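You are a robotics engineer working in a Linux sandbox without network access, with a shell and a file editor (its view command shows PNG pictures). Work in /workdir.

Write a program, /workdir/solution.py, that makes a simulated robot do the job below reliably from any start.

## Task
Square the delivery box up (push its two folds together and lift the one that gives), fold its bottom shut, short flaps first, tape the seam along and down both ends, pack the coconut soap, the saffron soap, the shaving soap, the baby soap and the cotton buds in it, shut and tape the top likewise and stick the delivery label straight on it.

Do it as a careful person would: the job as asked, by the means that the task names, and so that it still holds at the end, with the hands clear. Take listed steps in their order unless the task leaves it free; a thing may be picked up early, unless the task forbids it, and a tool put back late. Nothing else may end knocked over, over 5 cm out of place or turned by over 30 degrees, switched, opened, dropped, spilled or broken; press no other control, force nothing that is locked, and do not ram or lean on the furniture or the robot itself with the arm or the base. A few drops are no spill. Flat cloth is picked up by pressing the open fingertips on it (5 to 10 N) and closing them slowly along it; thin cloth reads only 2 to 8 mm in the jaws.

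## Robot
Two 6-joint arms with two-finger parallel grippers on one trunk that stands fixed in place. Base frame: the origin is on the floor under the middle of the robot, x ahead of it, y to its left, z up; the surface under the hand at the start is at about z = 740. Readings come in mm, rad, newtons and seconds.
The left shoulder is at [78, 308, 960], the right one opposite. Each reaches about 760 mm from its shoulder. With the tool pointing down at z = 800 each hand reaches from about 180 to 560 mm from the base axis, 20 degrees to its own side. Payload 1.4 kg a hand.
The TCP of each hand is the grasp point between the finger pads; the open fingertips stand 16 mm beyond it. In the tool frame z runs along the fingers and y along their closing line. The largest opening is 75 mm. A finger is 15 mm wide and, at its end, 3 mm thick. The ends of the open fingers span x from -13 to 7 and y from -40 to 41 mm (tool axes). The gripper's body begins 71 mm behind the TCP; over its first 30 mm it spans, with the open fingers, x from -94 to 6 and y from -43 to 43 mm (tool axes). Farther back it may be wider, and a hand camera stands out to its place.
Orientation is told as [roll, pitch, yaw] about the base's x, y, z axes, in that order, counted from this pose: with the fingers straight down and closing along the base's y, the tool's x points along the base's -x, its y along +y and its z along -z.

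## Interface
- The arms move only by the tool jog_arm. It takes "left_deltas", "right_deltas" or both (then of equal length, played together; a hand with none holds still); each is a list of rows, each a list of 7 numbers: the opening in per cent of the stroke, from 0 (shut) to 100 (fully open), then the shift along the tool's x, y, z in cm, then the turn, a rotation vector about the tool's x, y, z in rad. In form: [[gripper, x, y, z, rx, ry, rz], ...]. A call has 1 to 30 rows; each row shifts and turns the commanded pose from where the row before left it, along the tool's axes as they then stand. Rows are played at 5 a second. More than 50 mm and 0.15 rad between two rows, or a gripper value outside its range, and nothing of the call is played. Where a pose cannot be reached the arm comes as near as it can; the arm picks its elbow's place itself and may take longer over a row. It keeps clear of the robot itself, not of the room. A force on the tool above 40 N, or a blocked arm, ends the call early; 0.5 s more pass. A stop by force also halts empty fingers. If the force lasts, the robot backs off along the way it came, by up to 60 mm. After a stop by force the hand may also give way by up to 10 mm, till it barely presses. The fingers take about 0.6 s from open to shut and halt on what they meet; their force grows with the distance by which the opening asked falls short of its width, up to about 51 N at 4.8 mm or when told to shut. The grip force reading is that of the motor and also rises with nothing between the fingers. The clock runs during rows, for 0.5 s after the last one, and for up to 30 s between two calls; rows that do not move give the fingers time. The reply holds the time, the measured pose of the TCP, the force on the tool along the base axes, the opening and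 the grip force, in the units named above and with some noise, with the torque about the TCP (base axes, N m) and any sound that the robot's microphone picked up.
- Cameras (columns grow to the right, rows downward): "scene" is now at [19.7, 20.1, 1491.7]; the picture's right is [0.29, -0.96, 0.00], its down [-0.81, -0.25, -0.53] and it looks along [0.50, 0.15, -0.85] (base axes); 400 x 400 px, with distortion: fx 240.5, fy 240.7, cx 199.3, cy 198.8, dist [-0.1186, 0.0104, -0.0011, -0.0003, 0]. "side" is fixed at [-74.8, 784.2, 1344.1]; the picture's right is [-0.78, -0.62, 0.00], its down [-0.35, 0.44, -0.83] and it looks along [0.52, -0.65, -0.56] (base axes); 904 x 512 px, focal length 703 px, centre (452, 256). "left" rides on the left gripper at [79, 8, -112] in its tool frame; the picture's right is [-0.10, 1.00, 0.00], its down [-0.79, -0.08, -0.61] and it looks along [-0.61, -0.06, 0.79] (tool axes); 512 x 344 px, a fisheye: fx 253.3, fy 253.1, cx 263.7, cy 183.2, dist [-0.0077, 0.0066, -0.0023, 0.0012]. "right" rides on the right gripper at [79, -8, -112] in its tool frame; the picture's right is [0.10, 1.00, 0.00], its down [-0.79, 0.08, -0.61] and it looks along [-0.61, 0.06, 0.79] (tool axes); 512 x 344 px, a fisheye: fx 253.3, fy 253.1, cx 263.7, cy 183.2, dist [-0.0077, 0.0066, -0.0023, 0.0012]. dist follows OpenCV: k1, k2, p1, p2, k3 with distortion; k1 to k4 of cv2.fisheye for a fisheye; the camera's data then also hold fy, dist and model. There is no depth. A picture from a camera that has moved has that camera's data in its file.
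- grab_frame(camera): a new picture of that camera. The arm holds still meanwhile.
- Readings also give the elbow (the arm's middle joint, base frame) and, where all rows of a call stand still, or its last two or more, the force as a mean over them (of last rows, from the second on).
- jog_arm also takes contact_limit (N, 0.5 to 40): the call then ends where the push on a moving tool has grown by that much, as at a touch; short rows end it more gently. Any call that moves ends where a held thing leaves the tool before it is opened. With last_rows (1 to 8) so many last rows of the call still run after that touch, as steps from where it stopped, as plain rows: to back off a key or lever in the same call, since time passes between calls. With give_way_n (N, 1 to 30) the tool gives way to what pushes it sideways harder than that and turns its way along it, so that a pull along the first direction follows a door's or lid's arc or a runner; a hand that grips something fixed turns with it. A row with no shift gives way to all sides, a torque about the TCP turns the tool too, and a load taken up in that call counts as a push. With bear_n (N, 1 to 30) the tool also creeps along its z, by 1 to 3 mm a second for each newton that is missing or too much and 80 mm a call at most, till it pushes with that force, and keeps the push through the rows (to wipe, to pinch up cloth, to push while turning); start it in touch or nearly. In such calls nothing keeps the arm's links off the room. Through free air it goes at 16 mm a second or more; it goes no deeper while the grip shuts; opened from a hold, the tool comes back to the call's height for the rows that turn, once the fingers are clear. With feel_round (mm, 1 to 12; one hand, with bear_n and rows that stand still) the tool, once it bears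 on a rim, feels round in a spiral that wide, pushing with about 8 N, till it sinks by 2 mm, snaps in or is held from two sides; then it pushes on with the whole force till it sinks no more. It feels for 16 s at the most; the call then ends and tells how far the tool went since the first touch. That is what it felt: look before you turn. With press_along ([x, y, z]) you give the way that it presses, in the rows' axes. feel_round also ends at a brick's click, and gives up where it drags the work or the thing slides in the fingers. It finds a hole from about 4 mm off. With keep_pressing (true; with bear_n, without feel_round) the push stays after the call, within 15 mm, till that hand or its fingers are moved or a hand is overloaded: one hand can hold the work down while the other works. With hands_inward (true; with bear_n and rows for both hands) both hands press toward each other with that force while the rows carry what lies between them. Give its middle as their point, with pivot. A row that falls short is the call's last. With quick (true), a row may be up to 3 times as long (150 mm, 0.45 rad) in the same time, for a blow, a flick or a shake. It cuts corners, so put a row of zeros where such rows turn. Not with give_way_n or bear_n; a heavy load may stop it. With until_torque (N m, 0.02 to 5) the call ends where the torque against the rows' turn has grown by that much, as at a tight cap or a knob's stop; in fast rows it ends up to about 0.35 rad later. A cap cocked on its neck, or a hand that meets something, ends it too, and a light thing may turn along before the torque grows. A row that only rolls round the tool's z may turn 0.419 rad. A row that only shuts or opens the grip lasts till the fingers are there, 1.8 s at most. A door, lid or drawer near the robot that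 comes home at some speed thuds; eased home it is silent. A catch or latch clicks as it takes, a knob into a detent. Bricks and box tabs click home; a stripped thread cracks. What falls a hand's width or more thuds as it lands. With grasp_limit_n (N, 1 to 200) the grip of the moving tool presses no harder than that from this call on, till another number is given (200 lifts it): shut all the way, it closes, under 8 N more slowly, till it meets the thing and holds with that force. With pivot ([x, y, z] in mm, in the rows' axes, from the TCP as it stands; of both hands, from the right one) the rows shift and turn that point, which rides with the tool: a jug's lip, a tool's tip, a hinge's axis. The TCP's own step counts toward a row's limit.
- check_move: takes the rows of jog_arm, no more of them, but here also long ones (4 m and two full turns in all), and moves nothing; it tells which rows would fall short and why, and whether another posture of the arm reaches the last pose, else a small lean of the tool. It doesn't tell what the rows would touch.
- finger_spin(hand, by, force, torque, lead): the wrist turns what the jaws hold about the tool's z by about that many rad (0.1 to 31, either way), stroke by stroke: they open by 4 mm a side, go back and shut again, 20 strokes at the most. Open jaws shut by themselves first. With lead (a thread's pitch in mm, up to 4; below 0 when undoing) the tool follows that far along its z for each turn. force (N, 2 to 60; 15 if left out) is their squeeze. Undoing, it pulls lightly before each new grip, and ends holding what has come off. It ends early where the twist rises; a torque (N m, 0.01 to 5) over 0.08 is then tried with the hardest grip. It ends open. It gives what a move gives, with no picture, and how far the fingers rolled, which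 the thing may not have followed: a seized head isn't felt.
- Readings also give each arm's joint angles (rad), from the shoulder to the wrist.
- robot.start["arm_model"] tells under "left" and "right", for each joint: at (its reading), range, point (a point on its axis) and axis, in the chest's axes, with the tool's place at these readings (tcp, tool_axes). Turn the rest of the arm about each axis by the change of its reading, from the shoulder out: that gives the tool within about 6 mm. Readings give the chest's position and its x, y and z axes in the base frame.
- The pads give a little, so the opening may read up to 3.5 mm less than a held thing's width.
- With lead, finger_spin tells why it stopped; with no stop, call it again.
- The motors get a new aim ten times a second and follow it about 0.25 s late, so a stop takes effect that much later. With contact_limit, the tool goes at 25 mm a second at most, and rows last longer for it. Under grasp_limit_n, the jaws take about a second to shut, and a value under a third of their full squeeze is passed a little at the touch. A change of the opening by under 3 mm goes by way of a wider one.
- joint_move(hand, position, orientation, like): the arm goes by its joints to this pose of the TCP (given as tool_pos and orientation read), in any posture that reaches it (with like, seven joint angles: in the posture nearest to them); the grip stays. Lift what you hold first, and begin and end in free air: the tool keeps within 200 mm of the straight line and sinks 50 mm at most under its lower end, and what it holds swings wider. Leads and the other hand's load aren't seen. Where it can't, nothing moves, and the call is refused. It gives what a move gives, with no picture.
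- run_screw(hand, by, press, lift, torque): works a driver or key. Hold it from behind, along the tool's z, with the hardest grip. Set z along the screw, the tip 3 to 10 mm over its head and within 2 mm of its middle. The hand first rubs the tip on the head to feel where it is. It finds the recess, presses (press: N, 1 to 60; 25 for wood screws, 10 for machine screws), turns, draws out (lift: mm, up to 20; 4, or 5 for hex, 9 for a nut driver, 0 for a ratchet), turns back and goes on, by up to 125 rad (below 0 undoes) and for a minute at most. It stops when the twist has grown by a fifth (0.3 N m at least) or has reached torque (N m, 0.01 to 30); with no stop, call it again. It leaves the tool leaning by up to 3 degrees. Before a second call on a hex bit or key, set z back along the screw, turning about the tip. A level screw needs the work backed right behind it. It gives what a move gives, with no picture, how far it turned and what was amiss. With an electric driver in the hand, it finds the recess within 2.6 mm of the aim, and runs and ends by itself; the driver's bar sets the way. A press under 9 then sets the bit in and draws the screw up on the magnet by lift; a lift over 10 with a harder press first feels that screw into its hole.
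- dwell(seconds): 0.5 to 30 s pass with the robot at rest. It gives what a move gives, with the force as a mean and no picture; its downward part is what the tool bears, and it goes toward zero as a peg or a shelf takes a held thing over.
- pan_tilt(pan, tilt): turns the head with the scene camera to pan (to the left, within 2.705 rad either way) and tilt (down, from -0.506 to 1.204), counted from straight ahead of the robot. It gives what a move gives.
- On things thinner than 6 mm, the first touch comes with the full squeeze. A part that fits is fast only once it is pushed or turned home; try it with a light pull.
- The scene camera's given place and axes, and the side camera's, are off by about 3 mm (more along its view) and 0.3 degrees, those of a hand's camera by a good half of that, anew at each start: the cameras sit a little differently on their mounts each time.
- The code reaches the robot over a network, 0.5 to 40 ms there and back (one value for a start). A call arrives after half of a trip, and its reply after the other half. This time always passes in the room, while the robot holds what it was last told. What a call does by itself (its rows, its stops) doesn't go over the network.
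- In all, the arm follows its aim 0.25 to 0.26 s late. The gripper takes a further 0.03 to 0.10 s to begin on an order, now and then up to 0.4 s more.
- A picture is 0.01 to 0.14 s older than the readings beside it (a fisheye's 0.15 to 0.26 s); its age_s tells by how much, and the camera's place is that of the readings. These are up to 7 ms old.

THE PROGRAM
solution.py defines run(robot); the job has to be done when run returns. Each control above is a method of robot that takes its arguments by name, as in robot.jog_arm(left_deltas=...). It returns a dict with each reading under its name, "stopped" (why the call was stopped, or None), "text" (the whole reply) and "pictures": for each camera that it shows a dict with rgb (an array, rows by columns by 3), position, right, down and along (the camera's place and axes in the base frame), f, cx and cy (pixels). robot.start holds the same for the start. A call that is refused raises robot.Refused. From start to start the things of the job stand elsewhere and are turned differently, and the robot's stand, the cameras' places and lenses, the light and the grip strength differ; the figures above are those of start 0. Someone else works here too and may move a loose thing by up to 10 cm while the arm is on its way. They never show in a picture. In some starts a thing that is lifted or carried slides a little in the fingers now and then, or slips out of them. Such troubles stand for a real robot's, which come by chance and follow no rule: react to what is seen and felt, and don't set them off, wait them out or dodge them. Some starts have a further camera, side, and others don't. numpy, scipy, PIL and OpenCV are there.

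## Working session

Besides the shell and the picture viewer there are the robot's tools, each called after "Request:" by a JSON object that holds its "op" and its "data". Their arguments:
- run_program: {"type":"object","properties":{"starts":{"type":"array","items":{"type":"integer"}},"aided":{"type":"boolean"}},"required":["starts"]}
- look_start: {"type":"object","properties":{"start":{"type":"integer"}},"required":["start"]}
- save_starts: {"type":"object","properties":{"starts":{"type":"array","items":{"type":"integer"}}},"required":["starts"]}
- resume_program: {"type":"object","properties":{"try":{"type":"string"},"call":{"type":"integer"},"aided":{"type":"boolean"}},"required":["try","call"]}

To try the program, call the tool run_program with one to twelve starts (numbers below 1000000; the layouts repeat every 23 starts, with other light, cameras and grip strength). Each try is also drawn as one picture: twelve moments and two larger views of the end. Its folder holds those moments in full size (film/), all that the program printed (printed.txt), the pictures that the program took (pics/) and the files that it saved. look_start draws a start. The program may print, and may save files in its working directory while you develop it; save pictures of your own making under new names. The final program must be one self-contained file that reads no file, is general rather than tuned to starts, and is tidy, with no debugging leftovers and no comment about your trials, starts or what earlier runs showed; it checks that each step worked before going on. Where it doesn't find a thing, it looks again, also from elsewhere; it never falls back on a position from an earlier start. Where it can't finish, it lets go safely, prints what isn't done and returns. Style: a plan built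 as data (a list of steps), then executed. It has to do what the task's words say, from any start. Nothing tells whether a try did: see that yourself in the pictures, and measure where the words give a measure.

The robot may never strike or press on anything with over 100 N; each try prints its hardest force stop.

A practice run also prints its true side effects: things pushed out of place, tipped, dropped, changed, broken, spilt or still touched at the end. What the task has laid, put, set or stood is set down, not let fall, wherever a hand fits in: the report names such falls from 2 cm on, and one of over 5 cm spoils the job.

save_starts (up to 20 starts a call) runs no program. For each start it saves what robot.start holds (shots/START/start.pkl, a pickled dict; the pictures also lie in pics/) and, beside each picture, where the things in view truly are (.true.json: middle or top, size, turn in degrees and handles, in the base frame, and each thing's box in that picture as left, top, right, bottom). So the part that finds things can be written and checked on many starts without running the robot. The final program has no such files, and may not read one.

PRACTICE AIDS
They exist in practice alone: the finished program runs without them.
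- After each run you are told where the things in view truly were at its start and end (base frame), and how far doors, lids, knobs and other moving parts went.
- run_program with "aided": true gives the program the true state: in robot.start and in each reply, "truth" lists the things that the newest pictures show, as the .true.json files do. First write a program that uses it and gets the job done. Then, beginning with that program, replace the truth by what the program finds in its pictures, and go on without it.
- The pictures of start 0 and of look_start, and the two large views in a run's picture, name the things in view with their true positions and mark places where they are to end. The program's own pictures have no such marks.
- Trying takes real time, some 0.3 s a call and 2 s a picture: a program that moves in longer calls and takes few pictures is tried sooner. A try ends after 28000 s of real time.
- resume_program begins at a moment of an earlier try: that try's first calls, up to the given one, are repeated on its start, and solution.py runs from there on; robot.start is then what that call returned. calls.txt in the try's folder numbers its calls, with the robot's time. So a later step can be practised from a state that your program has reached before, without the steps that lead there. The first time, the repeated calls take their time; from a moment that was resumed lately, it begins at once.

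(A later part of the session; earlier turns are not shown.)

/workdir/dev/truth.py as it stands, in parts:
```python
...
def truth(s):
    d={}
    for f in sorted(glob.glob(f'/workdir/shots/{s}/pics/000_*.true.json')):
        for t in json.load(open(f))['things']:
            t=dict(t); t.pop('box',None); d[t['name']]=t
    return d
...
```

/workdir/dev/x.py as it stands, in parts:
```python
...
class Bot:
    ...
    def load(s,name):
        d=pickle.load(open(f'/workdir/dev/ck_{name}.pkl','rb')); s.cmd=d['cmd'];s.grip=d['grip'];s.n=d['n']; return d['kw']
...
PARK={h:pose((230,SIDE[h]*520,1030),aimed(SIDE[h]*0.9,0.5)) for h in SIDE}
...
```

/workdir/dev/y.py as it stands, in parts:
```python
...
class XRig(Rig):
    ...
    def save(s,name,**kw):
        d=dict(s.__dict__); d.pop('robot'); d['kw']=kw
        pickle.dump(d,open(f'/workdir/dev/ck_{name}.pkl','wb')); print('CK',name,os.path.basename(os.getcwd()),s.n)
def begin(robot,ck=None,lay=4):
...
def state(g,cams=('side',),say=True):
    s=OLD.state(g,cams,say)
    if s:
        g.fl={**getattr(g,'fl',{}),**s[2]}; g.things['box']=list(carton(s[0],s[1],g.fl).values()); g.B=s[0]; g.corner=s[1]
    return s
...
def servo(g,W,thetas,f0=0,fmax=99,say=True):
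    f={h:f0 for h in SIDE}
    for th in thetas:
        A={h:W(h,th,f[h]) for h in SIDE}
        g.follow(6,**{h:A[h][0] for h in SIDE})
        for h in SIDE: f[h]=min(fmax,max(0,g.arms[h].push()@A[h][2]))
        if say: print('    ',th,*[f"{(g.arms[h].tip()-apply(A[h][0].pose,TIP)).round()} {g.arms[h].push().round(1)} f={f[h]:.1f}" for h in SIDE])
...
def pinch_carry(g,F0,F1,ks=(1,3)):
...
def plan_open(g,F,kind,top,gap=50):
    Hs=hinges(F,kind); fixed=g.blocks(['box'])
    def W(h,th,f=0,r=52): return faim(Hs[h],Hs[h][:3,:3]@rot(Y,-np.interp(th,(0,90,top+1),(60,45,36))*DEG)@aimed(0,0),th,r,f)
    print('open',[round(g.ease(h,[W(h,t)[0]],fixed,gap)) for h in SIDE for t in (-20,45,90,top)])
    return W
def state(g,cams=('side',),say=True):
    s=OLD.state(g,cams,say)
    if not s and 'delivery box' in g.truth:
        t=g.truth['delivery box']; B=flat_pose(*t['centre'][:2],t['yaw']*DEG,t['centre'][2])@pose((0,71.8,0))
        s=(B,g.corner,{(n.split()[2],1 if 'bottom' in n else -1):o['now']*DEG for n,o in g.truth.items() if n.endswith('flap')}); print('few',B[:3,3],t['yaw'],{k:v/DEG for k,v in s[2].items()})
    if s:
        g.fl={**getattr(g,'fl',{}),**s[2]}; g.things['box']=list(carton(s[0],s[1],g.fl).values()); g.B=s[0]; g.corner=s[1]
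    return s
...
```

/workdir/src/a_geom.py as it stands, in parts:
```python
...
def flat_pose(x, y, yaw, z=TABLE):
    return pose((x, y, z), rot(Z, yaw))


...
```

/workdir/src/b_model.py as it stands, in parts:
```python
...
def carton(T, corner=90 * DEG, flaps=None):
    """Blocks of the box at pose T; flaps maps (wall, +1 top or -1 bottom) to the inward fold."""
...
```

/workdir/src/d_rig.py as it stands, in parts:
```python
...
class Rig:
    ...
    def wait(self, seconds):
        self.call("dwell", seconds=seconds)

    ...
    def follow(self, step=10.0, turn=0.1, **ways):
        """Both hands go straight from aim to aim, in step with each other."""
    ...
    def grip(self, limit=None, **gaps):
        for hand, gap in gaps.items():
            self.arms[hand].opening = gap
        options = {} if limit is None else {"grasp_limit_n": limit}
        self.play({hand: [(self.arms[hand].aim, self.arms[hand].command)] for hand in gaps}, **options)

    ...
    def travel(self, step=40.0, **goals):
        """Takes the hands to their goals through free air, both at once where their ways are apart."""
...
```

```bash
cd /workdir && cat dev/cal1.py dev/cal4.py dev/sh.py dev/dry.py dev/truth.py; ls shots/4 shots/4/pics; python3 -c "
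import json;d=json.load(open('shots/4/pics/000_scene.true.json'))
print(json.dumps(d)[:3500])"
```

```text
import sys; sys.path.insert(0,'/workdir/dev')
from x import *
from b_model import *
def cardness(v):
    f=cv2.GaussianBlur(v.rgb.astype(np.float32),(0,0),0.7)+12
    a=np.log(f[...,0]/f[...,2]); r=np.log(f[...,0]/f[...,1])
    return (np.clip((a-0.15)/0.3,0,1)*np.clip((0.6-r)/0.15,0,1)).astype(np.float32)
def D(p): return pose(p[:3],rot(p[3:]/300,1))
def locate(v,blocks):
    P=cardness(v); img=v.rgb.astype(np.float32)
    o=Outline(v,blocks); o.keep(o.outer)
    ri=v.local_rays(o.pixels-4*o.normals); ro=v.local_rays(o.pixels+4*o.normals)
    g=np.arange(-7,7.1,0.8)*DEG; W=np.array([(a,b,c) for a in g for b in g for c in np.arange(-6,6.1,2)*DEG])
    Rs=Rotation.from_rotvec(W).as_matrix(); Pb=cv2.GaussianBlur(P,(0,0),2)
    sc=(sample(Pb,v.pixels(ri@Rs))-sample(Pb,v.pixels(ro@Rs))).mean(1)
    v.pose=v.pose@pose(R=Rs[sc.argmax()])
    for R in (10,6,3,2.5):
        o=Outline(v,blocks); o.keep(o.outer); s=np.arange(-R-3,R+3.01,0.25)
        px=o.pixels[:,None]+s[:,None]*o.normals[:,None]
        I=sample(img,px); c=I[...,0]-I[...,2]*1.0
        gr=-ndimage.gaussian_filter1d(c,3,axis=1,order=1)[:,12:-12]*sample(P,px)[:,:-24]*v.usable(px)[:,24:]
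        k=gr.argmax(1); ok=gr.max(1)>1.5; tgt=o.pixels+s[12:-12][k][:,None]*o.normals
        pts=apply(inv(v.pose),o.points(blocks))
        f=lambda p:((v.pixels(apply(inv(D(p)),pts))-tgt)*o.normals).sum(1)[ok]
        r=least_squares(f,np.zeros(6),loss='cauchy',f_scale=R/5); v.pose=v.pose@D(r.x)
    H=r.jac.T@r.jac
    return o,tgt[ok],np.median(abs(r.fun)),H
if __name__=='__main__':
  out={};ims=[]
  for run,c in (('004_start4',(410,130)),('004_start8',(460,-70))):
    L=[e for e in pickle.load(open(f'runs/{run}/log.pkl','rb')) if 'cam' in e]
    T=flat_pose(*c,-90*DEG,746.3)@pose(R=rot(X,-90*DEG))@pose(R=rot(Z,np.pi))@pose(R=rot(Y,np.pi))
    T=pose(T[:3,3],np.column_stack([-Y,Z,-X]))
    blocks=list(carton(T,FLAT).values())
    for h in SIDE:
        E=[e for e in L if e['cam']==h]
        m=np.percentile([e['pic']['rgb'].mean(2) for e in E],85,axis=0)<75
        m=cv2.dilate(m.astype(np.uint8),np.ones((9,9)))>0
        for e in E:
            v=View(e['pic']); v.hidden=m; P0=v.pose.copy()
            o,tgt,res,H=locate(v,blocks)
            l=e['last']; M=pose(l[h+'_tool_pos'],Rotation.from_euler('xyz',l[h+'_orientation']).as_matrix()@np.diag([-1.,1,-1]))
            Tt=v.pose@inv(P0)@M; q=joints_from_reading(h,l[h+'_joint angles']); sd=np.sqrt(np.diag(np.linalg.pinv(H)))[3:].max()*0.4/300/DEG
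            if run[-1]=='4' and sd<0.2: print(h,len(tgt),round(res,2),round(sd,2),Tt[:3,3]-M[:3,3],(inverse(h,Tt)[0]-inverse(h,M)[0])/DEG,q)
            out.setdefault((run,h),[]).append(dict(q=inverse(h,M)[0],M=M,P0=P0,P=v.pose,H=H,res=res,sd=sd,last=l))
            im=v.rgb[:,:,::-1].copy()
            for p in o.pixels: cv2.circle(im,(int(p[0]+.5),int(p[1]+.5)),1,(0,255,0),-1)
            ims.append(im)
  pickle.dump(out,open('dev/cal1.pkl','wb')); mont(ims[20:26],'view/a.jpg',3)
import sys; sys.path.insert(0,'/workdir/dev')
from x import *
out=pickle.load(open('dev/cal1.pkl','rb'))
L=pickle.load(open('runs/005_start4/log.pkl','rb'))
def grav(h,q):
    T,P,A,Fr=chain(h,q)
    ms=[(1,1.47,(P[1]+P[2])/2),(2,0.98,(P[2]+P[3])/2),(3,0.47,P[4]),(4,0.4,P[4]+Fr[4]@X*30),(5,0.7,P[4]+Fr[5]@vec(80,0,-12))]
    return np.array([sum(np.cross((c-P[j])/1000,-Z*9.81*m)@A[j] for k,m,c in ms if k>=j) for j in range(6)])
def D(p): return pose(p[:3],rot(p[3:]*DEG,1))
names=[f'{a}{i}' for a in 'T q g s d B k t O'.split() for i in range(6)]
for (run,h),E in out.items():
    H=[e for e in L if e.get('hand')==h] if run[-1]=='4' and h=='left' else []
    for e in H:
        l=e['last']; e['M']=pose(l[h+'_tool_pos'],Rotation.from_euler('xyz',l[h+'_orientation']).as_matrix()@np.diag([-1.,1,-1])); e['q']=inverse(h,e['M'])[0]
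    for S in (E,H):
      for a,e in zip(S[:1]+S,S):
        e['dir']=np.tanh((e['q']-a['q'])/0.03); e['g']=grav(h,e['q']); e['tau']=jacobian(h,e['q']).T@np.r_[np.array(e['last'][h+'_wrist_force'])/1000,e['last'][h+'_wrist_torque']]
    E=[e for e in E[1:] if e['sd']<0.5 and e['res']<0.3]
    for e in E: e['W']=np.linalg.inv(np.linalg.cholesky(np.linalg.inv(e['H'])*0.6**2+np.diag([0.5]*6)**2))
    def model(p,e):
        p=p.reshape(-1,6); B=pose(arm_base(h))
        return B@D(p[5])@inv(B)@forward(h,e['q']+(p[1]+p[2]*e['g']+p[3]*np.tanh(e['g']/0.03)+p[4]*e['dir']+p[6]*(e['q']-[0,.4,1.4,1,0,0])+p[7]*e['tau'])*DEG)@D(p[0])
    def res(p):
        o=[]
        for e in E:
            d=inv(e['P'])@model(p,e)@inv(e['M'])@e['P0']; o.append(e['W']@np.r_[d[:3,3],rotvec(d)*300])
        for e in H: o.append((apply(model(p,e),p[48:51])-e['held']['centre'])/1.0)
        return np.concatenate(o)
    print(run,h,len(E),len(H))
    b='q0 q1 q2 q3 q4 q5 B0 B1 B2'+(' O0 O1 O2' if H else '')
    for extra in ('','T0 T1 T2 T3 T4','B3 B4','g1 g2 g3 g4','s3 s4 s5','d0 d1 d2 d3 d4 d5','k0 k1 k2 k3 k4 k5','T0 T1 T2 g1 g2 g3 g4 s3 s4 s5 d0 d3 d4 d5'):
        idx=[names.index(n) for n in (b+' '+extra).split()]
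        def full(x): p=np.zeros(54);p[idx]=x;return p
        r=least_squares(lambda x:np.r_[res(full(x)),x*0.1],np.zeros(len(idx)),loss='soft_l1',max_nfev=15)
        print('  ',extra[:2],round(np.sqrt((r.fun[:6*len(E)]**2).mean()),2),round(np.sqrt((r.fun[6*len(E):-len(idx)]**2).mean()),2) if H else '',r.x)
import sys; sys.path.insert(0,'/workdir/dev')
from x import *
run=sorted(os.listdir('/workdir/runs'))[-1]
a=dict(cam='side',crop=(280,30,680,380),cols=4,scale=1,sel=slice(None),run=run)
for s in sys.argv[1:]:
    k,v=s.split('='); a[k]=v if k in('cam','run','out') else eval(v)
sheet(**a)
import sys,re; sys.path.insert(0,'/workdir/dev'); sys.path.insert(0,'/workdir')
import y,solution
solution.run(y.Dry(re.search(r"begin\(robot,'(\w+)'",open('/workdir/solution.py').read()).group(1)))
import json,glob,sys
def truth(s):
    d={}
    for f in sorted(glob.glob(f'/workdir/shots/{s}/pics/000_*.true.json')):
        for t in json.load(open(f))['things']:
            t=dict(t); t.pop('box',None); d[t['name']]=t
    return d
if __name__=='__main__':
    for s in sys.argv[1:]:
        print('---',s)
        for n,t in sorted(truth(s).items()):
            print(n,{k:v for k,v in t.items() if k!='name'})
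shots/4:
pics
start.pkl

shots/4/pics:
000_left.json
000_left.png
000_left.true.json
000_right.json
000_right.png
000_right.true.json
000_scene.json
000_scene.png
000_scene.true.json
000_side.json
000_side.png
000_side.true.json
{"time_s": 0.0, "things": [{"name": "delivery box", "centre": [410.0, 200.0, 742.0], "size": [200.0, 101.0, 4.0], "yaw": -90.0, "tilt": 0, "foot_top_z": [740.0, 743.0]}, {"name": "coconut soap", "centre": [316.0, 441.0, 766.0], "size": [76.0, 30.0, 52.0], "yaw": 145.0, "tilt": 0, "foot_top_z": [740.0, 792.0], "box": [93, 192, 121, 216]}, {"name": "delivery box inside", "top": [365.0, 200.0, 813.0], "size": [188.0, 128.0], "yaw": -90.0}, {"name": "saffron soap", "centre": [543.0, 493.0, 766.0], "size": [76.0, 30.0, 52.0], "yaw": 148.0, "tilt": 0, "foot_top_z": [740.0, 792.0], "box": [118, 141, 136, 163]}, {"name": "shaving soap", "centre": [514.0, 339.0, 760.0], "size": [56.0, 34.0, 40.0], "yaw": 90.0, "tilt": 0, "foot_top_z": [740.0, 780.0], "box": [147, 159, 167, 176]}, {"name": "baby soap", "centre": [582.0, 207.0, 764.0], "size": [70.0, 28.0, 48.0], "yaw": 98.0, "tilt": 0, "foot_top_z": [740.0, 788.0], "box": [186, 154, 206, 170]}, {"name": "cotton buds", "centre": [578.0, 395.0, 762.0], "size": [80.0, 36.0, 44.0], "yaw": -89.0, "tilt": 0, "foot_top_z": [740.0, 784.0], "box": [138, 143, 162, 161]}, {"name": "delivery label", "centre": [313.0, -135.0, 815.0], "size": [58.0, 90.0, 0.0], "yaw": -90.0, "tilt": 0, "foot_top_z": [814.0, 816.0], "box": [268, 232, 293, 267]}, {"name": "delivery box back bottom flap", "centre": [324.0, 60.0, 751.0], "handles": [[296.0, 28.0, 751.0]], "moves": "turns", "axis": [0.0, -1.0, 0.0], "pivot": [359.0, 60.0, 751.0], "now": 0.0, "shut_open": [90.0, 0.0], "box": [183, 218, 243, 255]}, {"name": "label feeder", "centre":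 [351.0, -135.0, 777.0], "size": [120.0, 118.0, 75.0], "yaw": -90.0, "tilt": 0, "foot_top_z": [740.0, 815.0], "box": [255, 217, 304, 266]}, {"name": "delivery box back wall", "centre": [410.0, 60.0, 751.0], "moves": "turns", "axis": [-1.0, 0.0, 0.0], "pivot": [410.0, -40.0, 749.0], "now": 178.0, "shut_open": [90.0, 0.0], "box": [189, 193, 252, 235]}, {"name": "delivery box front bottom flap", "centre": [324.0, 200.0, 742.0], "handles": [[296.0, 232.0, 742.0]], "moves": "turns", "axis": [0.0, 1.0, 0.0], "pivot": [359.0, 200.0, 742.0], "now": 0.0, "shut_open": [90.0, 0.0], "box": [143, 218, 199, 243]}, {"name": "delivery box left bottom flap", "centre": [328.0, 230.0, 748.0], "handles": [[300.0, 208.0, 749.0]], "moves": "turns", "axis": [0.0, -1.0, 0.03], "pivot": [363.0, 230.0, 748.0], "now": 0.0, "shut_open": [90.0, 0.0], "box": [144, 207, 189, 236]}, {"name": "delivery box back top flap", "centre": [496.0, 60.0, 751.0], "handles": [[524.0, 60.0, 751.0]], "moves": "turns", "axis": [0.0, 1.0, 0.0], "pivot": [461.0, 60.0, 751.0], "now": 0.0, "shut_open": [90.0, 0.0], "box": [199, 177, 227, 200]}, {"name": "delivery box left wall", "centre": [410.0, 230.0, 748.0], "moves": "turns", "axis": [-1.0, 0.0, 0.0], "pivot": [410.0, 160.0, 749.0], "now": 2.0, "shut_open": [90.0, 0.0], "box": [151, 184, 198, 216]}, {"name": "display hook", "centre": [352.0, 542.0, 751.0], "size": [22.0, 99.0, 24.0], "yaw": -87.0, "tilt": 0, "foot_top_z": [739.0, 763.0], "box": [83, 178, 99, 202]}]}
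```

View /workdir/start0/pics/000_side.png

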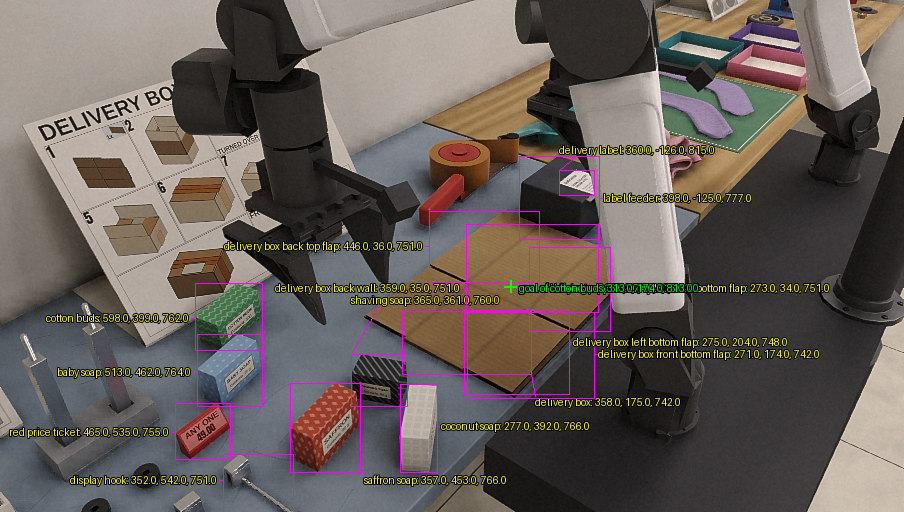

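```bash
cd /workdir && ls runs/031_start4 runs/034_start4 | head -30; cat runs/031_start4/printed.txt | cut -c1-200 | head -60; cat runs/034_start4/printed.txt | cut -c1-200 | head -30
```

```text
runs/031_start4:
calls.txt
film
film.png
pics
printed.txt
solution.py

runs/034_start4:
calls.txt
film
film.png
pics
printed.txt
solution.py
few [387.76  84.51 861.  ] -88.0 {('left', 1): -0.0}
open [24, 57, 71, 78, 56, 75, 75, 73]
     15 [-2.  3. -2.] [ 0.6 -4.4 -1.7] f=4.7 [-3.  0.  2.] [-0.1  4.  -1.8] f=4.3
     30 [-1.  4. -1.] [ 0.8 -5.4 -3.6] f=6.5 [-3. -1.  3.] [ 0.   4.2 -3.4] f=5.3
     45 [-1.  2. -1.] [ 0.6 -4.8 -5.2] f=7.0 [-3.  0.  4.] [ 0.2  4.2 -4.8] f=6.4
     60 [-2.  2. -1.] [ 0.4 -3.8 -6.6] f=7.0 [-3.  3.  1.] [ 0.   2.5 -5.4] f=6.0
     75 [-1.  2. -1.] [ 0.4 -2.2 -7.2] f=7.0 [-3.  2.  0.] [ 0.1  1.1 -5.6] f=5.7
     90 [-1.  6. -2.] [ 0.2 -1.3 -7.5] f=7.0 [-1. -1. -3.] [-0.2 -0.4 -4.9] f=4.9
81 box [387.  85. 861.] x [ 0.05 -1.    0.  ] z [-0.  0.  1.] c 89.0 bb=0 fb=0 lb=94 rb=95 rt=1
     105 [-0.  5.  3.] [ 0.6 -1.  -6.6] f=6.1 [ 2. -2.  1.] [-0.  -0.5 -4.7] f=4.7
     120 [-1. 13. -4.] [-0.1  0.9 -5.8] f=5.5 [ 0. -3. -1.] [-0.3 -1.7 -4.1] f=4.4
     135 [-1. 11. -1.] [ 0.1  1.5 -5.4] f=4.9 [-0. -4.  0.] [-0.  -2.2 -3.7] f=4.2
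86 box [387.  85. 861.] x [ 0.05 -1.    0.  ] z [-0.  0.  1.] c 89.0 bb=0 fb=0 lb=144 rb=138 lt=0 rt=1
     145 [-1.  7.  4.] [ 0.5  1.1 -5.5] f=4.1 [ 0. -2.  4.] [ 0.1 -2.  -4. ] f=4.0
     155 [-1. 11.  4.] [ 0.6  0.5 -5.8] f=2.9 [ 1. -8.  3.] [ 0.2 -1.3 -4.1] f=3.0
90 box [387.  85. 861.] x [ 0.05 -1.    0.  ] z [0. 0. 1.] c 89.0 bb=0 fb=0 lb=145 rb=142 lt=0 rt=1
94 box [387.  84. 861.] x [ 0.05 -1.   -0.  ] z [-0. -0.  1.] c 89.0 bb=0 fb=0 lb=87 rb=86 lt=0
few [386.7   85.76 861.  ] -87.0 {}
pinch 76 left 0 [ -9.93 -50.58]
few [351.63  91.99 861.  ] -94.0 {}
CK short 031_start4 107
open [33, 46, 33, 33, -198, -139, -103, -103]
Traceback (most recent call last):
  File "solution.py", line 17, in run
    g.travel(**{h:W(h,-22)[0] for h in SIDE})
    ~~~~~~~~^^^^^^^^^^^^^^^^^^^^^^^^^^^^^^^^^
  File "/workdir/src/d_rig.py", line 264, in travel
    raise Trouble(f"the {hand} hand cannot reach its goal")
d_rig.Trouble: the right hand cannot reach its goal
pinch 69 left 3 [-14.78 -52.36]
116 box [418. 165. 861.] x [ 0.92 -0.39  0.  ] z [-0. -0.  1.] c 88.5 bb=0
long 22 [  30.   21.   32.   26.  -85.   47.   15.   29.   15. -108.]
123 box [417. 163. 861.] x [ 0.92 -0.38  0.  ] z [0. 0. 1.] c 88.7 bb=53 fb=53 lb=88 rb=88 bt=-0 ft=2
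CK long 034_start4 124
gun gap 21.8
CK gunfar 034_start4 129
hold 47 [-80. -23.  46.]
133 box [418. 166. 861.] x [ 0.92 -0.38 -0.  ] z [0. 0. 1.] c 88.7 bb=90 fb=53 lb=90 rb=90 lt=0
    roller [135.8  -4.9  -3.4] [-0.  -0.3  0.9] left [-96.8   5.2  53. ] [  6.1  -5.8 -25.9]
CK hold 034_start4 133
136 box [424. 170. 861.] x [ 0.92 -0.38 -0.  ] z [-0. -0.  1.] c 87.2 bb=90 fb=53 lb=90 rb=90 lt=0
    roller [114.   -8.9  -4.2] [-6.5  3.7 -0.1] left [-88.8   9.9  53.8] [ 10.5  -6.7 -22. ]
139 box [424. 170. 861.] x [ 0.92 -0.38 -0.  ] z [ 0. -0.  1.] c 87.2 bb=90 fb=53 lb=90 rb=90 lt=0
    roller [114.3 -11.6   7.3] [-7.1  2.8  1.3] left [-88.8   9.3  53.8] [ 10.4  -6.6 -22. ]
142 box [424. 170. 861.] x [ 0.92 -0.38 -0.  ] z [ 0. -0.  1.] c 87.2 bb=90 fb=53 lb=90 rb=90 lt=0
    roller [113.9 -11.1  31.2] [-7.3  2.5  1.9] left [-88.7   9.4  53.8] [ 10.4  -6.6 -21.9]
145 box [424. 170. 861.] x [ 0.92 -0.38 -0.  ] z [0. 0. 1.] c 87.2 bb=90 fb=53 lb=90 rb=90 lt=0
    roller [113.2 -39.8  -6.8] [-2.2  0.5  0.1] left [-89.7   9.7  53.4] [  3.5  -4.4 -22.3]
148 box [424. 170. 861.] x [ 0.92 -0.38 -0.  ] z [0. 0. 1.] c 87.2 bb=90 fb=53 lb=90 rb=90 lt=0
    roller [113.  -46.7  -8.9] [-3.9  1.6  0.6] left [-89.7  10.3  53.4] [  3.6  -4.5 -22.4]
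151 box [419. 169. 861.] x [ 0.9  -0.44 -0.  ] z [0. 0. 1.] c 87.2 bb=90 fb=53 lb=90 rb=90 lt=0
    roller [104.7 -57.9  -7.3] [-7.6  3.6  1.6] left [-91.2  12.3  52.9] [  4.1  -5.1 -23.1]
CK mid 034_start4 151
```

```bash
cd /workdir && for r in 015 016 031 032 036 047; do echo "## $r"; tail -n +3 runs/${r}_start4/solution.py; done; cat runs/032_start4/printed.txt | cut -c1-200 | head -24
```

```text
## 015
def run(robot):
    b=Bot(robot); cal4(); b.load('sq')
    c=vec(412,130,740)
    def P(h,y,z,tilt): return tip(c+[0,y,z],rot(X,-SIDE[h]*tilt*DEG)@aimed(0,np.interp(z,[100,200],[0,0.2])))
    tgo(b,step=6,left=P('left',178,3,15),right=P('right',-176,7,15))
    def at(a,rho,f,dy=0):
        R=140*vec(-np.cos(rho*DEG),np.sin(rho*DEG)); L=200*vec(np.cos((a-rho)*DEG),np.sin((a-rho)*DEG)); u=unit(L-R); o=vec(dy-(L+R)[0]/2,2.5); L=L+o;R=R+o
        t=np.interp(a,[10,90],[15,45]); F=vec(0,*u)*f
        return dict(right=(P('right',*R,t),F),left=(P('left',*L,t),-F))
    def arc(L,step=8):
        W=[at(*w) for w in L]; tgo(b,step=step,turn=0.04,**{h:[w[h] for w in W] for h in SIDE})
        l,r=tipof(b,'left'),tipof(b,'right'); print(L[-1],l.round(1),r.round(1),force(b,'left'),force(b,'right'),end=' '); s=state(b,say=False); print(s[0][:3,2],round(s[1]/DEG,1)); return s[1]/DEG
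    arc([(2.2,2.2,0),(2.2,2.2,3),(2.2,2.2,9)])
    for f in (9,12,15,18,21):
        if arc([(10,10,f)])>9: break
    arc([(20,20,10),(30,28,8),(45,38,7)])
    arc([(60,45,6),(75,50,5),(90,55,4),(105,60,4),(120,64,4)])
    arc([(135,68,4),(138,69,6)])
    b.save('dia')
    arc([(130,60,2),(122,45,1.5),(115,30,1.5)]);arc([(108,16,1),(100,5,1)]);arc([(95,0,0.5),(90,0,0)])
    tgo(b,left=shifted(at(90,0,0)['left'][0],[0,30,30]),right=shifted(at(90,0,0)['right'][0],[0,-30,30]),step=8); state(b)
    b.save('tube')
## 016
def run(robot):
    b=Bot(robot); cal4(); b.load('dia')
    c=vec(412,130,740)
    def P(h,y,z,tilt): return tip(c+[0,y,z],rot(X,-SIDE[h]*tilt*DEG)@aimed(0,np.interp(z,[100,200],[0,0.2])))
    def at(a,rho,f,lift=0,dy=0):
        R=140*vec(-np.cos(rho*DEG),np.sin(rho*DEG)); L=200*vec(np.cos((a-rho)*DEG),np.sin((a-rho)*DEG)); u=unit(L-R); o=vec(dy-(L+R)[0]/2,3.5+lift); L=L+o;R=R+o
        t=np.interp(a,[10,90],[15,45]); F=vec(0,*u)*f
        return dict(right=(P('right',*R,t),F),left=(P('left',*L,t),-F))
    def arc(L,step=8):
        W=[at(*w) for w in L]; tgo(b,step=step,turn=0.04,**{h:[w[h] for w in W] for h in SIDE})
        l,r=tipof(b,'left'),tipof(b,'right'); print(L[-1],l.round(1),r.round(1),force(b,'left'),force(b,'right'),end=' '); s=state(b,say=False); print(s[0][:3,2],round(s[1]/DEG,1)); return s[1]/DEG
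    b.call('dwell',seconds=20)
    arc([(130,60,3,10),(122,45,2,10),(115,30,1.5,8)]);arc([(108,16,1,4),(100,5,1)]);arc([(95,0,0.5),(90,0,0)])
    tgo(b,left=shifted(at(90,0,0)['left'][0],[0,40,30]),right=shifted(at(90,0,0)['right'][0],[0,-40,60]),step=8); s=state(b)
    b.save('tube')
    T=flat_pose(*s[0][:2,3],heading(-s[0][:3,2]),843.6)
    quarter(b,T,(400,120),122,103.6); b.save('up')
## 031
def run(robot):
    g=begin(robot,'yaw')
    cams=('side','scene'); state(g,cams); F=upright(g)
    if abs(g.corner/DEG-90)>7: return
    g.grip(left=50,right=50)
    W=plan_open(g,upright(g),'short',140)
    g.travel(**{h:W(h,-22)[0] for h in SIDE})
    def back(*th): g.follow(8,**{h:[W(h,t)[0] for t in th] for h in SIDE}); state(g,cams)
    servo(g,W,[0],say=False); servo(g,W,(15,30,45,60,75,90),4,7); state(g,cams)
    if min(g.fl['left',1],g.fl['right',1])<60*DEG: return
    servo(g,W,(105,120,135),4,7); state(g,cams);servo(g,W,(145,155),4,7); state(g,cams); g.wait(10); back(120,90,60,30)
    g.travel(**PARK); state(g,cams)
    pinch_carry(g,flat_pose(*g.B[:2,3],heading(g.B[:3,0])%np.pi,861),flat_pose(410,80,0,861)); state(g,cams); g.save('short')
    W=plan_open(g,upright(g),'long',90)
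    g.travel(**{h:W(h,-22)[0] for h in SIDE})
    servo(g,W,[0],say=False); servo(g,W,(10,20,),4,12); state(g,cams);  servo(g,W,(30,),8,12); state(g,cams)
    if min(g.fl['front',1],g.fl['back',1])<20*DEG: return
    servo(g,W,(45,60,75,90),8,12); state(g,cams); g.save('held')
    g.wait(20); state(g,cams); back(60,30)
## 032
def run(robot):
    g=begin(robot,'short'); cams=('side','scene')
    pinch_carry(g,flat_pose(*g.B[:2,3],heading(g.B[:3,0])%np.pi,861),flat_pose(410,80,0,861)); state(g,cams); g.save('short0')
    g.grip(left=50,right=50)
    W=plan_open(g,upright(g),'long',90)
    g.travel(**{h:W(h,-22)[0] for h in SIDE})
    def back(*th): g.follow(8,**{h:[W(h,t)[0] for t in th] for h in SIDE}); state(g,cams)
    servo(g,W,[0],say=False); servo(g,W,(10,20,),4,12); state(g,cams);  servo(g,W,(30,45),8,14); state(g,cams)
    servo(g,W,(60,75,90),8,14); state(g,cams); g.save('held')
    g.wait(20); state(g,cams); back(60,30)
## 036
def run(robot):
    g=begin(robot,'gunfar'); cams=('side','scene'); F=upright(g)
    H=plan_hold(g,F,[taim(F,s,85) for s in (-170,-100,-30)],(-55,-50))
    g.arms['left'].opening=56; g.travel(left=H(60))
    slide(g,'left',[H(z) for z in (50,40,34,28,22,16,10,5,0,0,-2)],F,30); state(g,cams); g.save('hold')
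    slide(g,'right',[taim(F,-175,88,0,15)]*2+[taim(F,-175,88,4),taim(F,-175,88,8)],F); state(g,cams)
    slide(g,'right',[taim(F,s,88,8) for s in (-165,-155,-145,-135)],F); state(g,cams); g.save('far')
    slide(g,'right',[taim(F,-130,88,0,o) for o in (10,20,30,40,50,60)],F); state(g,cams)
## 047
def run(robot):
    g=begin(robot,'near2'); cams=('side','scene'); F0=upright(g); F=F0@pose((0,8,0)); H=g.kw['H']
    g.follow(left=[H.pose,shifted(H.pose,Z*25)])
    P,_=plan_edge(g,F0,[taim(F,s,47) for s in (100,124,180)]); g.travel(left=P(20)); g.follow(left=P(0))
    roll(g,F,[gaim(F,-110,75,47),gaim(F,-126,60,47),taim(F,145,47,0,8),taim(F,145,47,0,5)])
    roll(g,F,[taim(F,s,47,f) for s,f in ((145,2),(145,5),(140,5),(135,5))]+[taim(F,s,47,5) for s in range(140,186,5)]+[taim(F,180,47,0,o) for o in (0,10,30)],lambda f:P(0,f)); state(g,cams)
    g.follow(right=gaim(F,-150,100,47),left=P(25)); g.travel(left=PARK['left']); g.travel(right=gaim(F,-50,150,60,y=-200)); state(g,cams)
    g.save('taped'); g.arms['left'].opening=0
    g.travel(left=view_pose(g,'left',apply(F,(-104,0,0)),(130,200),(15,50),(170,260),600)); g.look('left')
pinch 75 right 1 [ 22.98 -60.  ]
few [408.   79.2 861. ] -180.0 {}
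CK short0 032_start4 117
open [32, 60, 71, 71, 60, 75, 72, 72]
     10 [ 1.  1. -2.] [ 0.  -3.3 -0.7] f=3.4 [-5. -2.  1.] [ 0.3  4.  -1.9] f=4.2
     20 [ 1.  6. -1.] [ 0.4 -5.  -2.5] f=5.5 [-5. -5.  2.] [ 0.8  5.8 -3.6] f=6.7
124 box [406.  79. 861.] x [-1.   -0.01  0.  ] z [ 0. -0.  1.] c 88.3 bb=15 fb=13 lb=87 rb=86 ft=0
     30 [ 1.  1. -1.] [ 0.2 -6.8 -4.1] f=8.0 [-5.  0.  1.] [ 0.3  6.7 -4.6] f=8.1
     45 [ 1.  2. -0.] [ 0.2 -5.9 -6.2] f=8.5 [-4. -1.  3.] [ 0.6  6.8 -7.1] f=9.8
128 box [406.  79. 861.] x [-1. -0.  0.] z [ 0. -0.  1.] c 89.0 bb=42 fb=42 lb=87 rb=87 ft=0
     60 [1. 3. 2.] [ 0.3 -5.1 -8.5] f=9.9 [-4.  0.  3.] [ 0.3  4.5 -7.7] f=8.9
     75 [ 2.  1. -5.] [-0.4 -1.7 -8.1] f=8.2 [-3.  1. -4.] [-0.3  0.9 -7.4] f=7.4
     90 [2. 3. 1.] [ 0.1 -0.9 -9.2] f=9.2 [-1. -2.  2.] [ 0.1  0.5 -8.2] f=8.2
133 box [406.  79. 861.] x [-1. -0. -0.] z [-0. -0.  1.] c 89.0 bb=90 fb=90 lb=90 rb=90 ft=0 lt=0
CK held 032_start4 133
136 box [406.  79. 861.] x [-1. -0. -0.] z [-0. -0.  1.] c 89.0 bb=90 fb=90 lb=90 rb=90 ft=0 lt=0
139 box [407.  80. 861.] x [-1.   -0.01  0.  ] z [ 0. -0.  1.] c 89.6 bb=53 fb=53 lb=87 rb=87 ft=1 rt=1
```

```bash
cd /workdir && cat > solution.py <<'E'
import sys; sys.path.insert(0,'/workdir/dev')
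from y import *
def flaps(g,cams=('side','scene')):
    s=OLD.state(g,cams)
    if not s: print({n[13:]:(o.get('now'),o['centre']) for n,o in g.truth.items() if n.startswith('delivery box') and 'centre' in o})
    return s
def run(robot):
    g=begin(robot,'flipped'); F=flat_pose(408,103,-1*DEG,792); g.things['box']=list(carton(F).values())
    F1=flat_pose(400,60,-90*DEG,792); pinch_carry(g,F,F1); flaps(g)
    g.grip(left=50,right=50)
    W=plan_open(g,F1,'short',140)
    g.travel(**{h:W(h,-22)[0] for h in SIDE})
    def back(*th): g.follow(8,**{h:[W(h,t)[0] for t in th] for h in SIDE})
    servo(g,W,[0],say=False); servo(g,W,(15,30,45,60,75,90,105,117),4,7,say=False); flaps(g); g.wait(20); back(90,60,30)
    g.travel(**PARK); flaps(g)
    F=flat_pose(410,80,0,792); pinch_carry(g,F1,F); flaps(g); g.save('jam')
    g.grip(left=50,right=50)
    W=plan_open(g,F,'long',90)
    g.travel(**{h:W(h,-22)[0] for h in SIDE})
    servo(g,W,[0],say=False); servo(g,W,(10,20,20),4,22); flaps(g); servo(g,W,(30,30),10,22); flaps(g)
    servo(g,W,(45,60),12,22); flaps(g)
E
```

```text
(no output)
```

Request:
{"op": "resume_program", "data": {"try": "048_start4", "call": 256, "aided": true}}

```text
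start 4: the program ran to its end; ended at 537 s after 54 calls; force stops 0; side effects: order carton back top is still touched; order carton front top is still touched; picture: runs/049_start4/film.png
truly, at the start (base frame, mm): delivery box middle [410.0, 200.0, 742.0], turned -90.0 degrees; coconut soap middle [316.0, 441.0, 766.0], turned 145.0 degrees; delivery box inside top [365.0, 200.0, 813.0], turned -90.0 degrees; saffron soap middle [543.0, 493.0, 766.0], turned 148.0 degrees; shaving soap middle [514.0, 339.0, 760.0], turned 90.0 degrees; baby soap middle [582.0, 207.0, 764.0], turned 98.0 degrees; cotton buds middle [578.0, 395.0, 762.0], turned -89.0 degrees; delivery label middle [313.0, -135.0, 815.0], turned -90.0 degrees; delivery box back bottom flap middle [324.0, 60.0, 751.0], turned to 0.0 degrees (shut 90.0, open 0.0); label feeder middle [351.0, -135.0, 777.0], turned -90.0 degrees; delivery box back wall middle [410.0, 60.0, 751.0], turned to 178.0 degrees (shut 90.0, open 0.0); delivery box front bottom flap middle [324.0, 200.0, 742.0], turned to 0.0 degrees (shut 90.0, open 0.0); delivery box left bottom flap middle [328.0, 230.0, 748.0], turned to 0.0 degrees (shut 90.0, open 0.0); delivery box back top flap middle [496.0, 60.0, 751.0], turned to 0.0 degrees (shut 90.0, open 0.0); delivery box left wall middle [410.0, 230.0, 748.0], turned to 2.0 degrees (shut 90.0, open 0.0); display hook middle [352.0, 542.0, 751.0], turned -87.0 degrees
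truly, at the end (base frame, mm): delivery box middle [409.0, 10.0, 792.0], turned 180.0 degrees; coconut soap middle [316.0, 441.0, 766.0], turned 145.0 degrees; saffron soap middle [543.0, 493.0, 766.0], turned 148.0 degrees; shaving soap middle [514.0, 339.0, 760.0], turned 90.0 degrees; baby soap middle [582.0, 207.0, 764.0], turned 98.0 degrees; cotton buds middle [578.0, 395.0, 762.0], turned -89.0 degrees; delivery label middle [313.0, -135.0, 815.0], turned -90.0 degrees; delivery box front top flap middle [409.0, 19.0, 878.0], turned to 13.3 degrees (shut 90.0, open 0.0); delivery box back top flap middle [409.0, 148.0, 878.0], turned to 10.8 degrees (shut 90.0, open 0.0); delivery box back wall middle [409.0, 154.0, 792.0], turned to 90.3 degrees (shut 90.0, open 0.0); delivery box right top flap middle [341.0, 83.0, 848.0], turned to 75.6 degrees (shut 90.0, open 0.0); delivery box left top flap middle [476.0, 82.0, 847.0], turned to 77.9 degrees (shut 90.0, open 0.0); delivery box front bottom flap middle [409.0, 46.0, 742.0], turned to 90.0 degrees (shut 90.0, open 0.0); delivery box right wall middle [307.0, 83.0, 792.0], turned to 89.6 degrees (shut 90.0, open 0.0); delivery box left wall middle [511.0, 82.0, 792.0], turned to 89.7 degrees (shut 90.0, open 0.0); delivery box left bottom flap middle [475.0, 82.0, 745.0], turned to 89.7 degrees (shut 90.0, open 0.0)
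truly, parts that move: delivery box back bottom flap turns from 90 (shut) to 0 (open) degrees: 0 at the start, 0 to 90.1 on the way, 90 at the end; delivery box back wall turns from 90 (shut) to 0 (open) degrees: 178 at the start, 90.3 to 178 on the way, 90.3 at the end; delivery box front bottom flap turns from 90 (shut) to 0 (open) degrees: 0 at the start, 0 to 90.1 on the way, 90 at the end; delivery box left bottom flap turns from 90 (shut) to 0 (open) degrees: 0 at the start, 0 to 89.8 on the way, 89.7 at the end; delivery box back top flap turns from 90 (shut) to 0 (open) degrees: 0 at the start, 0 to 11 on the way, 10.8 at the end; delivery box left wall turns from 90 (shut) to 0 (open) degrees: 2 at the start, 2 to 89.7 on the way, 89.7 at the end; delivery box right top flap turns from 90 (shut) to 0 (open) degrees: 1.1 at the start, 1.1 to 123.2 on the way, 75.6 at the end; delivery box right wall turns from 90 (shut) to 0 (open) degrees: 88.7 at the start, 88.7 to 89.6 on the way, 89.6 at the end
pinch 73 left 1 [  2.23 -31.61]
{'': (None, [326.0, 59.0, 792.0])}
open [36, 63, 76, 62, 49, 55, 43, 26]
279 box [398.  61. 792.] x [0.02 1.   0.  ] z [-0.  0. -1.] c 88.7 lb=90 rb=90 bt=1 ft=-0 lt=125 rt=123
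{'': (None, [326.0, 61.0, 792.0])}
pinch 72 left 1 [ 12.17 -31.61]
{'': (None, [409.0, 7.0, 792.0])}
CK jam 049_start4 294
open [42, 63, 75, 75, 46, 59, 46, 46]
     10 [-1.  3. -3.] [-0.3 -3.5 -0.9] f=3.6 [-4. -3.  1.] [ 0.2  4.6 -1.9] f=4.8
     20 [-1. 11. -2.] [ 0.7 -6.5 -3.5] f=7.3 [-6. -7.  2.] [ 1.1  7.7 -4.6] f=8.8
     20 [-1. 11. -1.] [  0.8 -10.   -5.1] f=11.1 [-6. -7.  2.] [ 1.2 11.5 -6.1] f=12.9
302 box [409.  80. 792.] x [-1. -0. -0.] z [ 0. -0. -1.] c 89.6 bb=90 fb=90 lb=90 bt=10 ft=12 lt=77 rt=74
     30 [-0. 20.  3.] [  2.4 -15.9 -11.7] f=19.6 [ -6. -17.   6.] [  2.6  16.5 -11.7] f=20.2
     30 [-0. 20.  4.] [  2.7 -24.6 -16.9] f=22.0 [ -6. -16.   7.] [  2.6  25.4 -17. ] f=22.0
306 box [409.  80. 792.] x [-1. -0. -0.] z [ 0.  0. -1.] c 89.6 bb=90 lb=90 bt=11 ft=13 lt=78 rt=75
     45 [ 1. 32. 12.] [  4.4 -21.3 -21.5] f=22.0 [ -6. -28.  14.] [  3.9  21.1 -20.6] f=22.0
     60 [  1.  53. -16.] [  2.1 -20.3 -24.9] f=22.0 [ -7. -40.   3.] [  2.8  22.8 -30.5] f=22.0
310 box [409.  83. 792.] x [-1.    0.01 -0.  ] z [ 0. -0. -1.] c 89.7 bb=90 lb=90 bt=11 ft=13 lt=78 rt=76
```

```bash
cd /workdir && sed -i 's/(15,30,45,60,75,90,105,117)/(15,30,45,60,75,90,105,117,126)/; s/ g.save(.jam.)//' solution.py && sed -i 's/    servo(g,W,(45,60),12,22); flaps(g)//' solution.py
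```

```text
(no output)
```

Request:
{"op": "resume_program", "data": {"try": "048_start4", "call": 256, "aided": true}}

```text
start 4: the program ran to its end; ended at 535 s after 51 calls; force stops 0; side effects: order carton back top is still touched; order carton front top is still touched; picture: runs/050_start4/film.png
truly, at the start (base frame, mm): delivery box middle [410.0, 200.0, 742.0], turned -90.0 degrees; coconut soap middle [316.0, 441.0, 766.0], turned 145.0 degrees; delivery box inside top [365.0, 200.0, 813.0], turned -90.0 degrees; saffron soap middle [543.0, 493.0, 766.0], turned 148.0 degrees; shaving soap middle [514.0, 339.0, 760.0], turned 90.0 degrees; baby soap middle [582.0, 207.0, 764.0], turned 98.0 degrees; cotton buds middle [578.0, 395.0, 762.0], turned -89.0 degrees; delivery label middle [313.0, -135.0, 815.0], turned -90.0 degrees; delivery box back bottom flap middle [324.0, 60.0, 751.0], turned to 0.0 degrees (shut 90.0, open 0.0); label feeder middle [351.0, -135.0, 777.0], turned -90.0 degrees; delivery box back wall middle [410.0, 60.0, 751.0], turned to 178.0 degrees (shut 90.0, open 0.0); delivery box front bottom flap middle [324.0, 200.0, 742.0], turned to 0.0 degrees (shut 90.0, open 0.0); delivery box left bottom flap middle [328.0, 230.0, 748.0], turned to 0.0 degrees (shut 90.0, open 0.0); delivery box back top flap middle [496.0, 60.0, 751.0], turned to 0.0 degrees (shut 90.0, open 0.0); delivery box left wall middle [410.0, 230.0, 748.0], turned to 2.0 degrees (shut 90.0, open 0.0); display hook middle [352.0, 542.0, 751.0], turned -87.0 degrees
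truly, at the end (base frame, mm): delivery box middle [410.0, 6.0, 792.0], turned -180.0 degrees; coconut soap middle [316.0, 441.0, 766.0], turned 145.0 degrees; saffron soap middle [543.0, 493.0, 766.0], turned 148.0 degrees; shaving soap middle [514.0, 339.0, 760.0], turned 90.0 degrees; baby soap middle [582.0, 207.0, 764.0], turned 98.0 degrees; cotton buds middle [578.0, 395.0, 762.0], turned -89.0 degrees; delivery label middle [313.0, -135.0, 815.0], turned -90.0 degrees; delivery box back top flap middle [407.0, 142.0, 878.0], turned to 13.3 degrees (shut 90.0, open 0.0); delivery box front top flap middle [410.0, 18.0, 877.0], turned to 19.7 degrees (shut 90.0, open 0.0); delivery box back wall middle [407.0, 150.0, 792.0], turned to 90.7 degrees (shut 90.0, open 0.0); delivery box right top flap middle [342.0, 78.0, 846.0], turned to 78.9 degrees (shut 90.0, open 0.0); delivery box left top flap middle [475.0, 78.0, 844.0], turned to 82.6 degrees (shut 90.0, open 0.0); delivery box right wall middle [307.0, 77.0, 792.0], turned to 89.3 degrees (shut 90.0, open 0.0); delivery box front bottom flap middle [410.0, 42.0, 742.0], turned to 90.0 degrees (shut 90.0, open 0.0); delivery box left wall middle [510.0, 79.0, 792.0], turned to 89.3 degrees (shut 90.0, open 0.0); delivery box left bottom flap middle [475.0, 78.0, 745.0], turned to 89.7 degrees (shut 90.0, open 0.0)
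truly, parts that move: delivery box back bottom flap turns from 90 (shut) to 0 (open) degrees: 0 at the start, 0 to 90 on the way, 90 at the end; delivery box back wall turns from 90 (shut) to 0 (open) degrees: 178 at the start, 90.7 to 178 on the way, 90.7 at the end; delivery box front bottom flap turns from 90 (shut) to 0 (open) degrees: 0 at the start, 0 to 90.1 on the way, 90 at the end; delivery box left bottom flap turns from 90 (shut) to 0 (open) degrees: 0 at the start, 0 to 89.7 on the way, 89.7 at the end; delivery box back top flap turns from 90 (shut) to 0 (open) degrees: 0 at the start, 0 to 13.3 on the way, 13.3 at the end; delivery box left wall turns from 90 (shut) to 0 (open) degrees: 2 at the start, 2 to 89.3 on the way, 89.3 at the end; delivery box front top flap turns from 90 (shut) to 0 (open) degrees: 1.4 at the start, -1.5 to 19.7 on the way, 19.7 at the end; delivery box right top flap turns from 90 (shut) to 0 (open) degrees: 1.2 at the start, 1.2 to 129.6 on the way, 78.9 at the end
pinch 73 left 1 [  2.23 -31.61]
{'': (None, [327.0, 59.0, 792.0])}
open [36, 63, 76, 62, 49, 55, 43, 26]
280 box [398.  61. 792.] x [0.02 1.   0.  ] z [ 0.  0. -1.] c 88.7 bb=90 lb=90 rb=90 bt=1 ft=-0 lt=134 rt=129
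{'': (None, [326.0, 60.0, 792.0])}
pinch 72 left 1 [ 12.17 -31.61]
{'': (None, [410.0, 5.0, 792.0])}
open [42, 63, 75, 75, 46, 59, 46, 46]
     10 [-2.  2. -4.] [-0.3 -2.8 -0.2] f=2.8 [-6. -1. -0.] [-0.4  2.7 -1.4] f=2.9
     20 [-1. 11. -2.] [ 1.  -5.9 -3.5] f=6.7 [-5. -8.  1.] [ 0.6  5.4 -3.7] f=6.3
     20 [-2.  8. -1.] [ 0.5 -8.4 -3.9] f=9.2 [-6. -5.  1.] [ 0.6  7.7 -4.3] f=8.7
303 box [409.  78. 792.] x [-1.   -0.01 -0.  ] z [ 0.  0. -1.] c 89.1 fb=90 lb=90 bt=11 ft=17 lt=82 rt=78
     30 [-1. 16.  2.] [  1.9 -14.4 -10.3] f=17.6 [ -6. -12.   5.] [  1.7  14.1 -10.1] f=17.3
     30 [-1. 16.  3.] [  2.  -21.1 -14.4] f=22.0 [ -6. -11.   5.] [  1.9  20.5 -13.6] f=22.0
307 box [409.  78. 792.] x [-1.   -0.01 -0.  ] z [ 0. -0. -1.] c 89.3 lb=90 bt=13 ft=20 lt=83 rt=79
```

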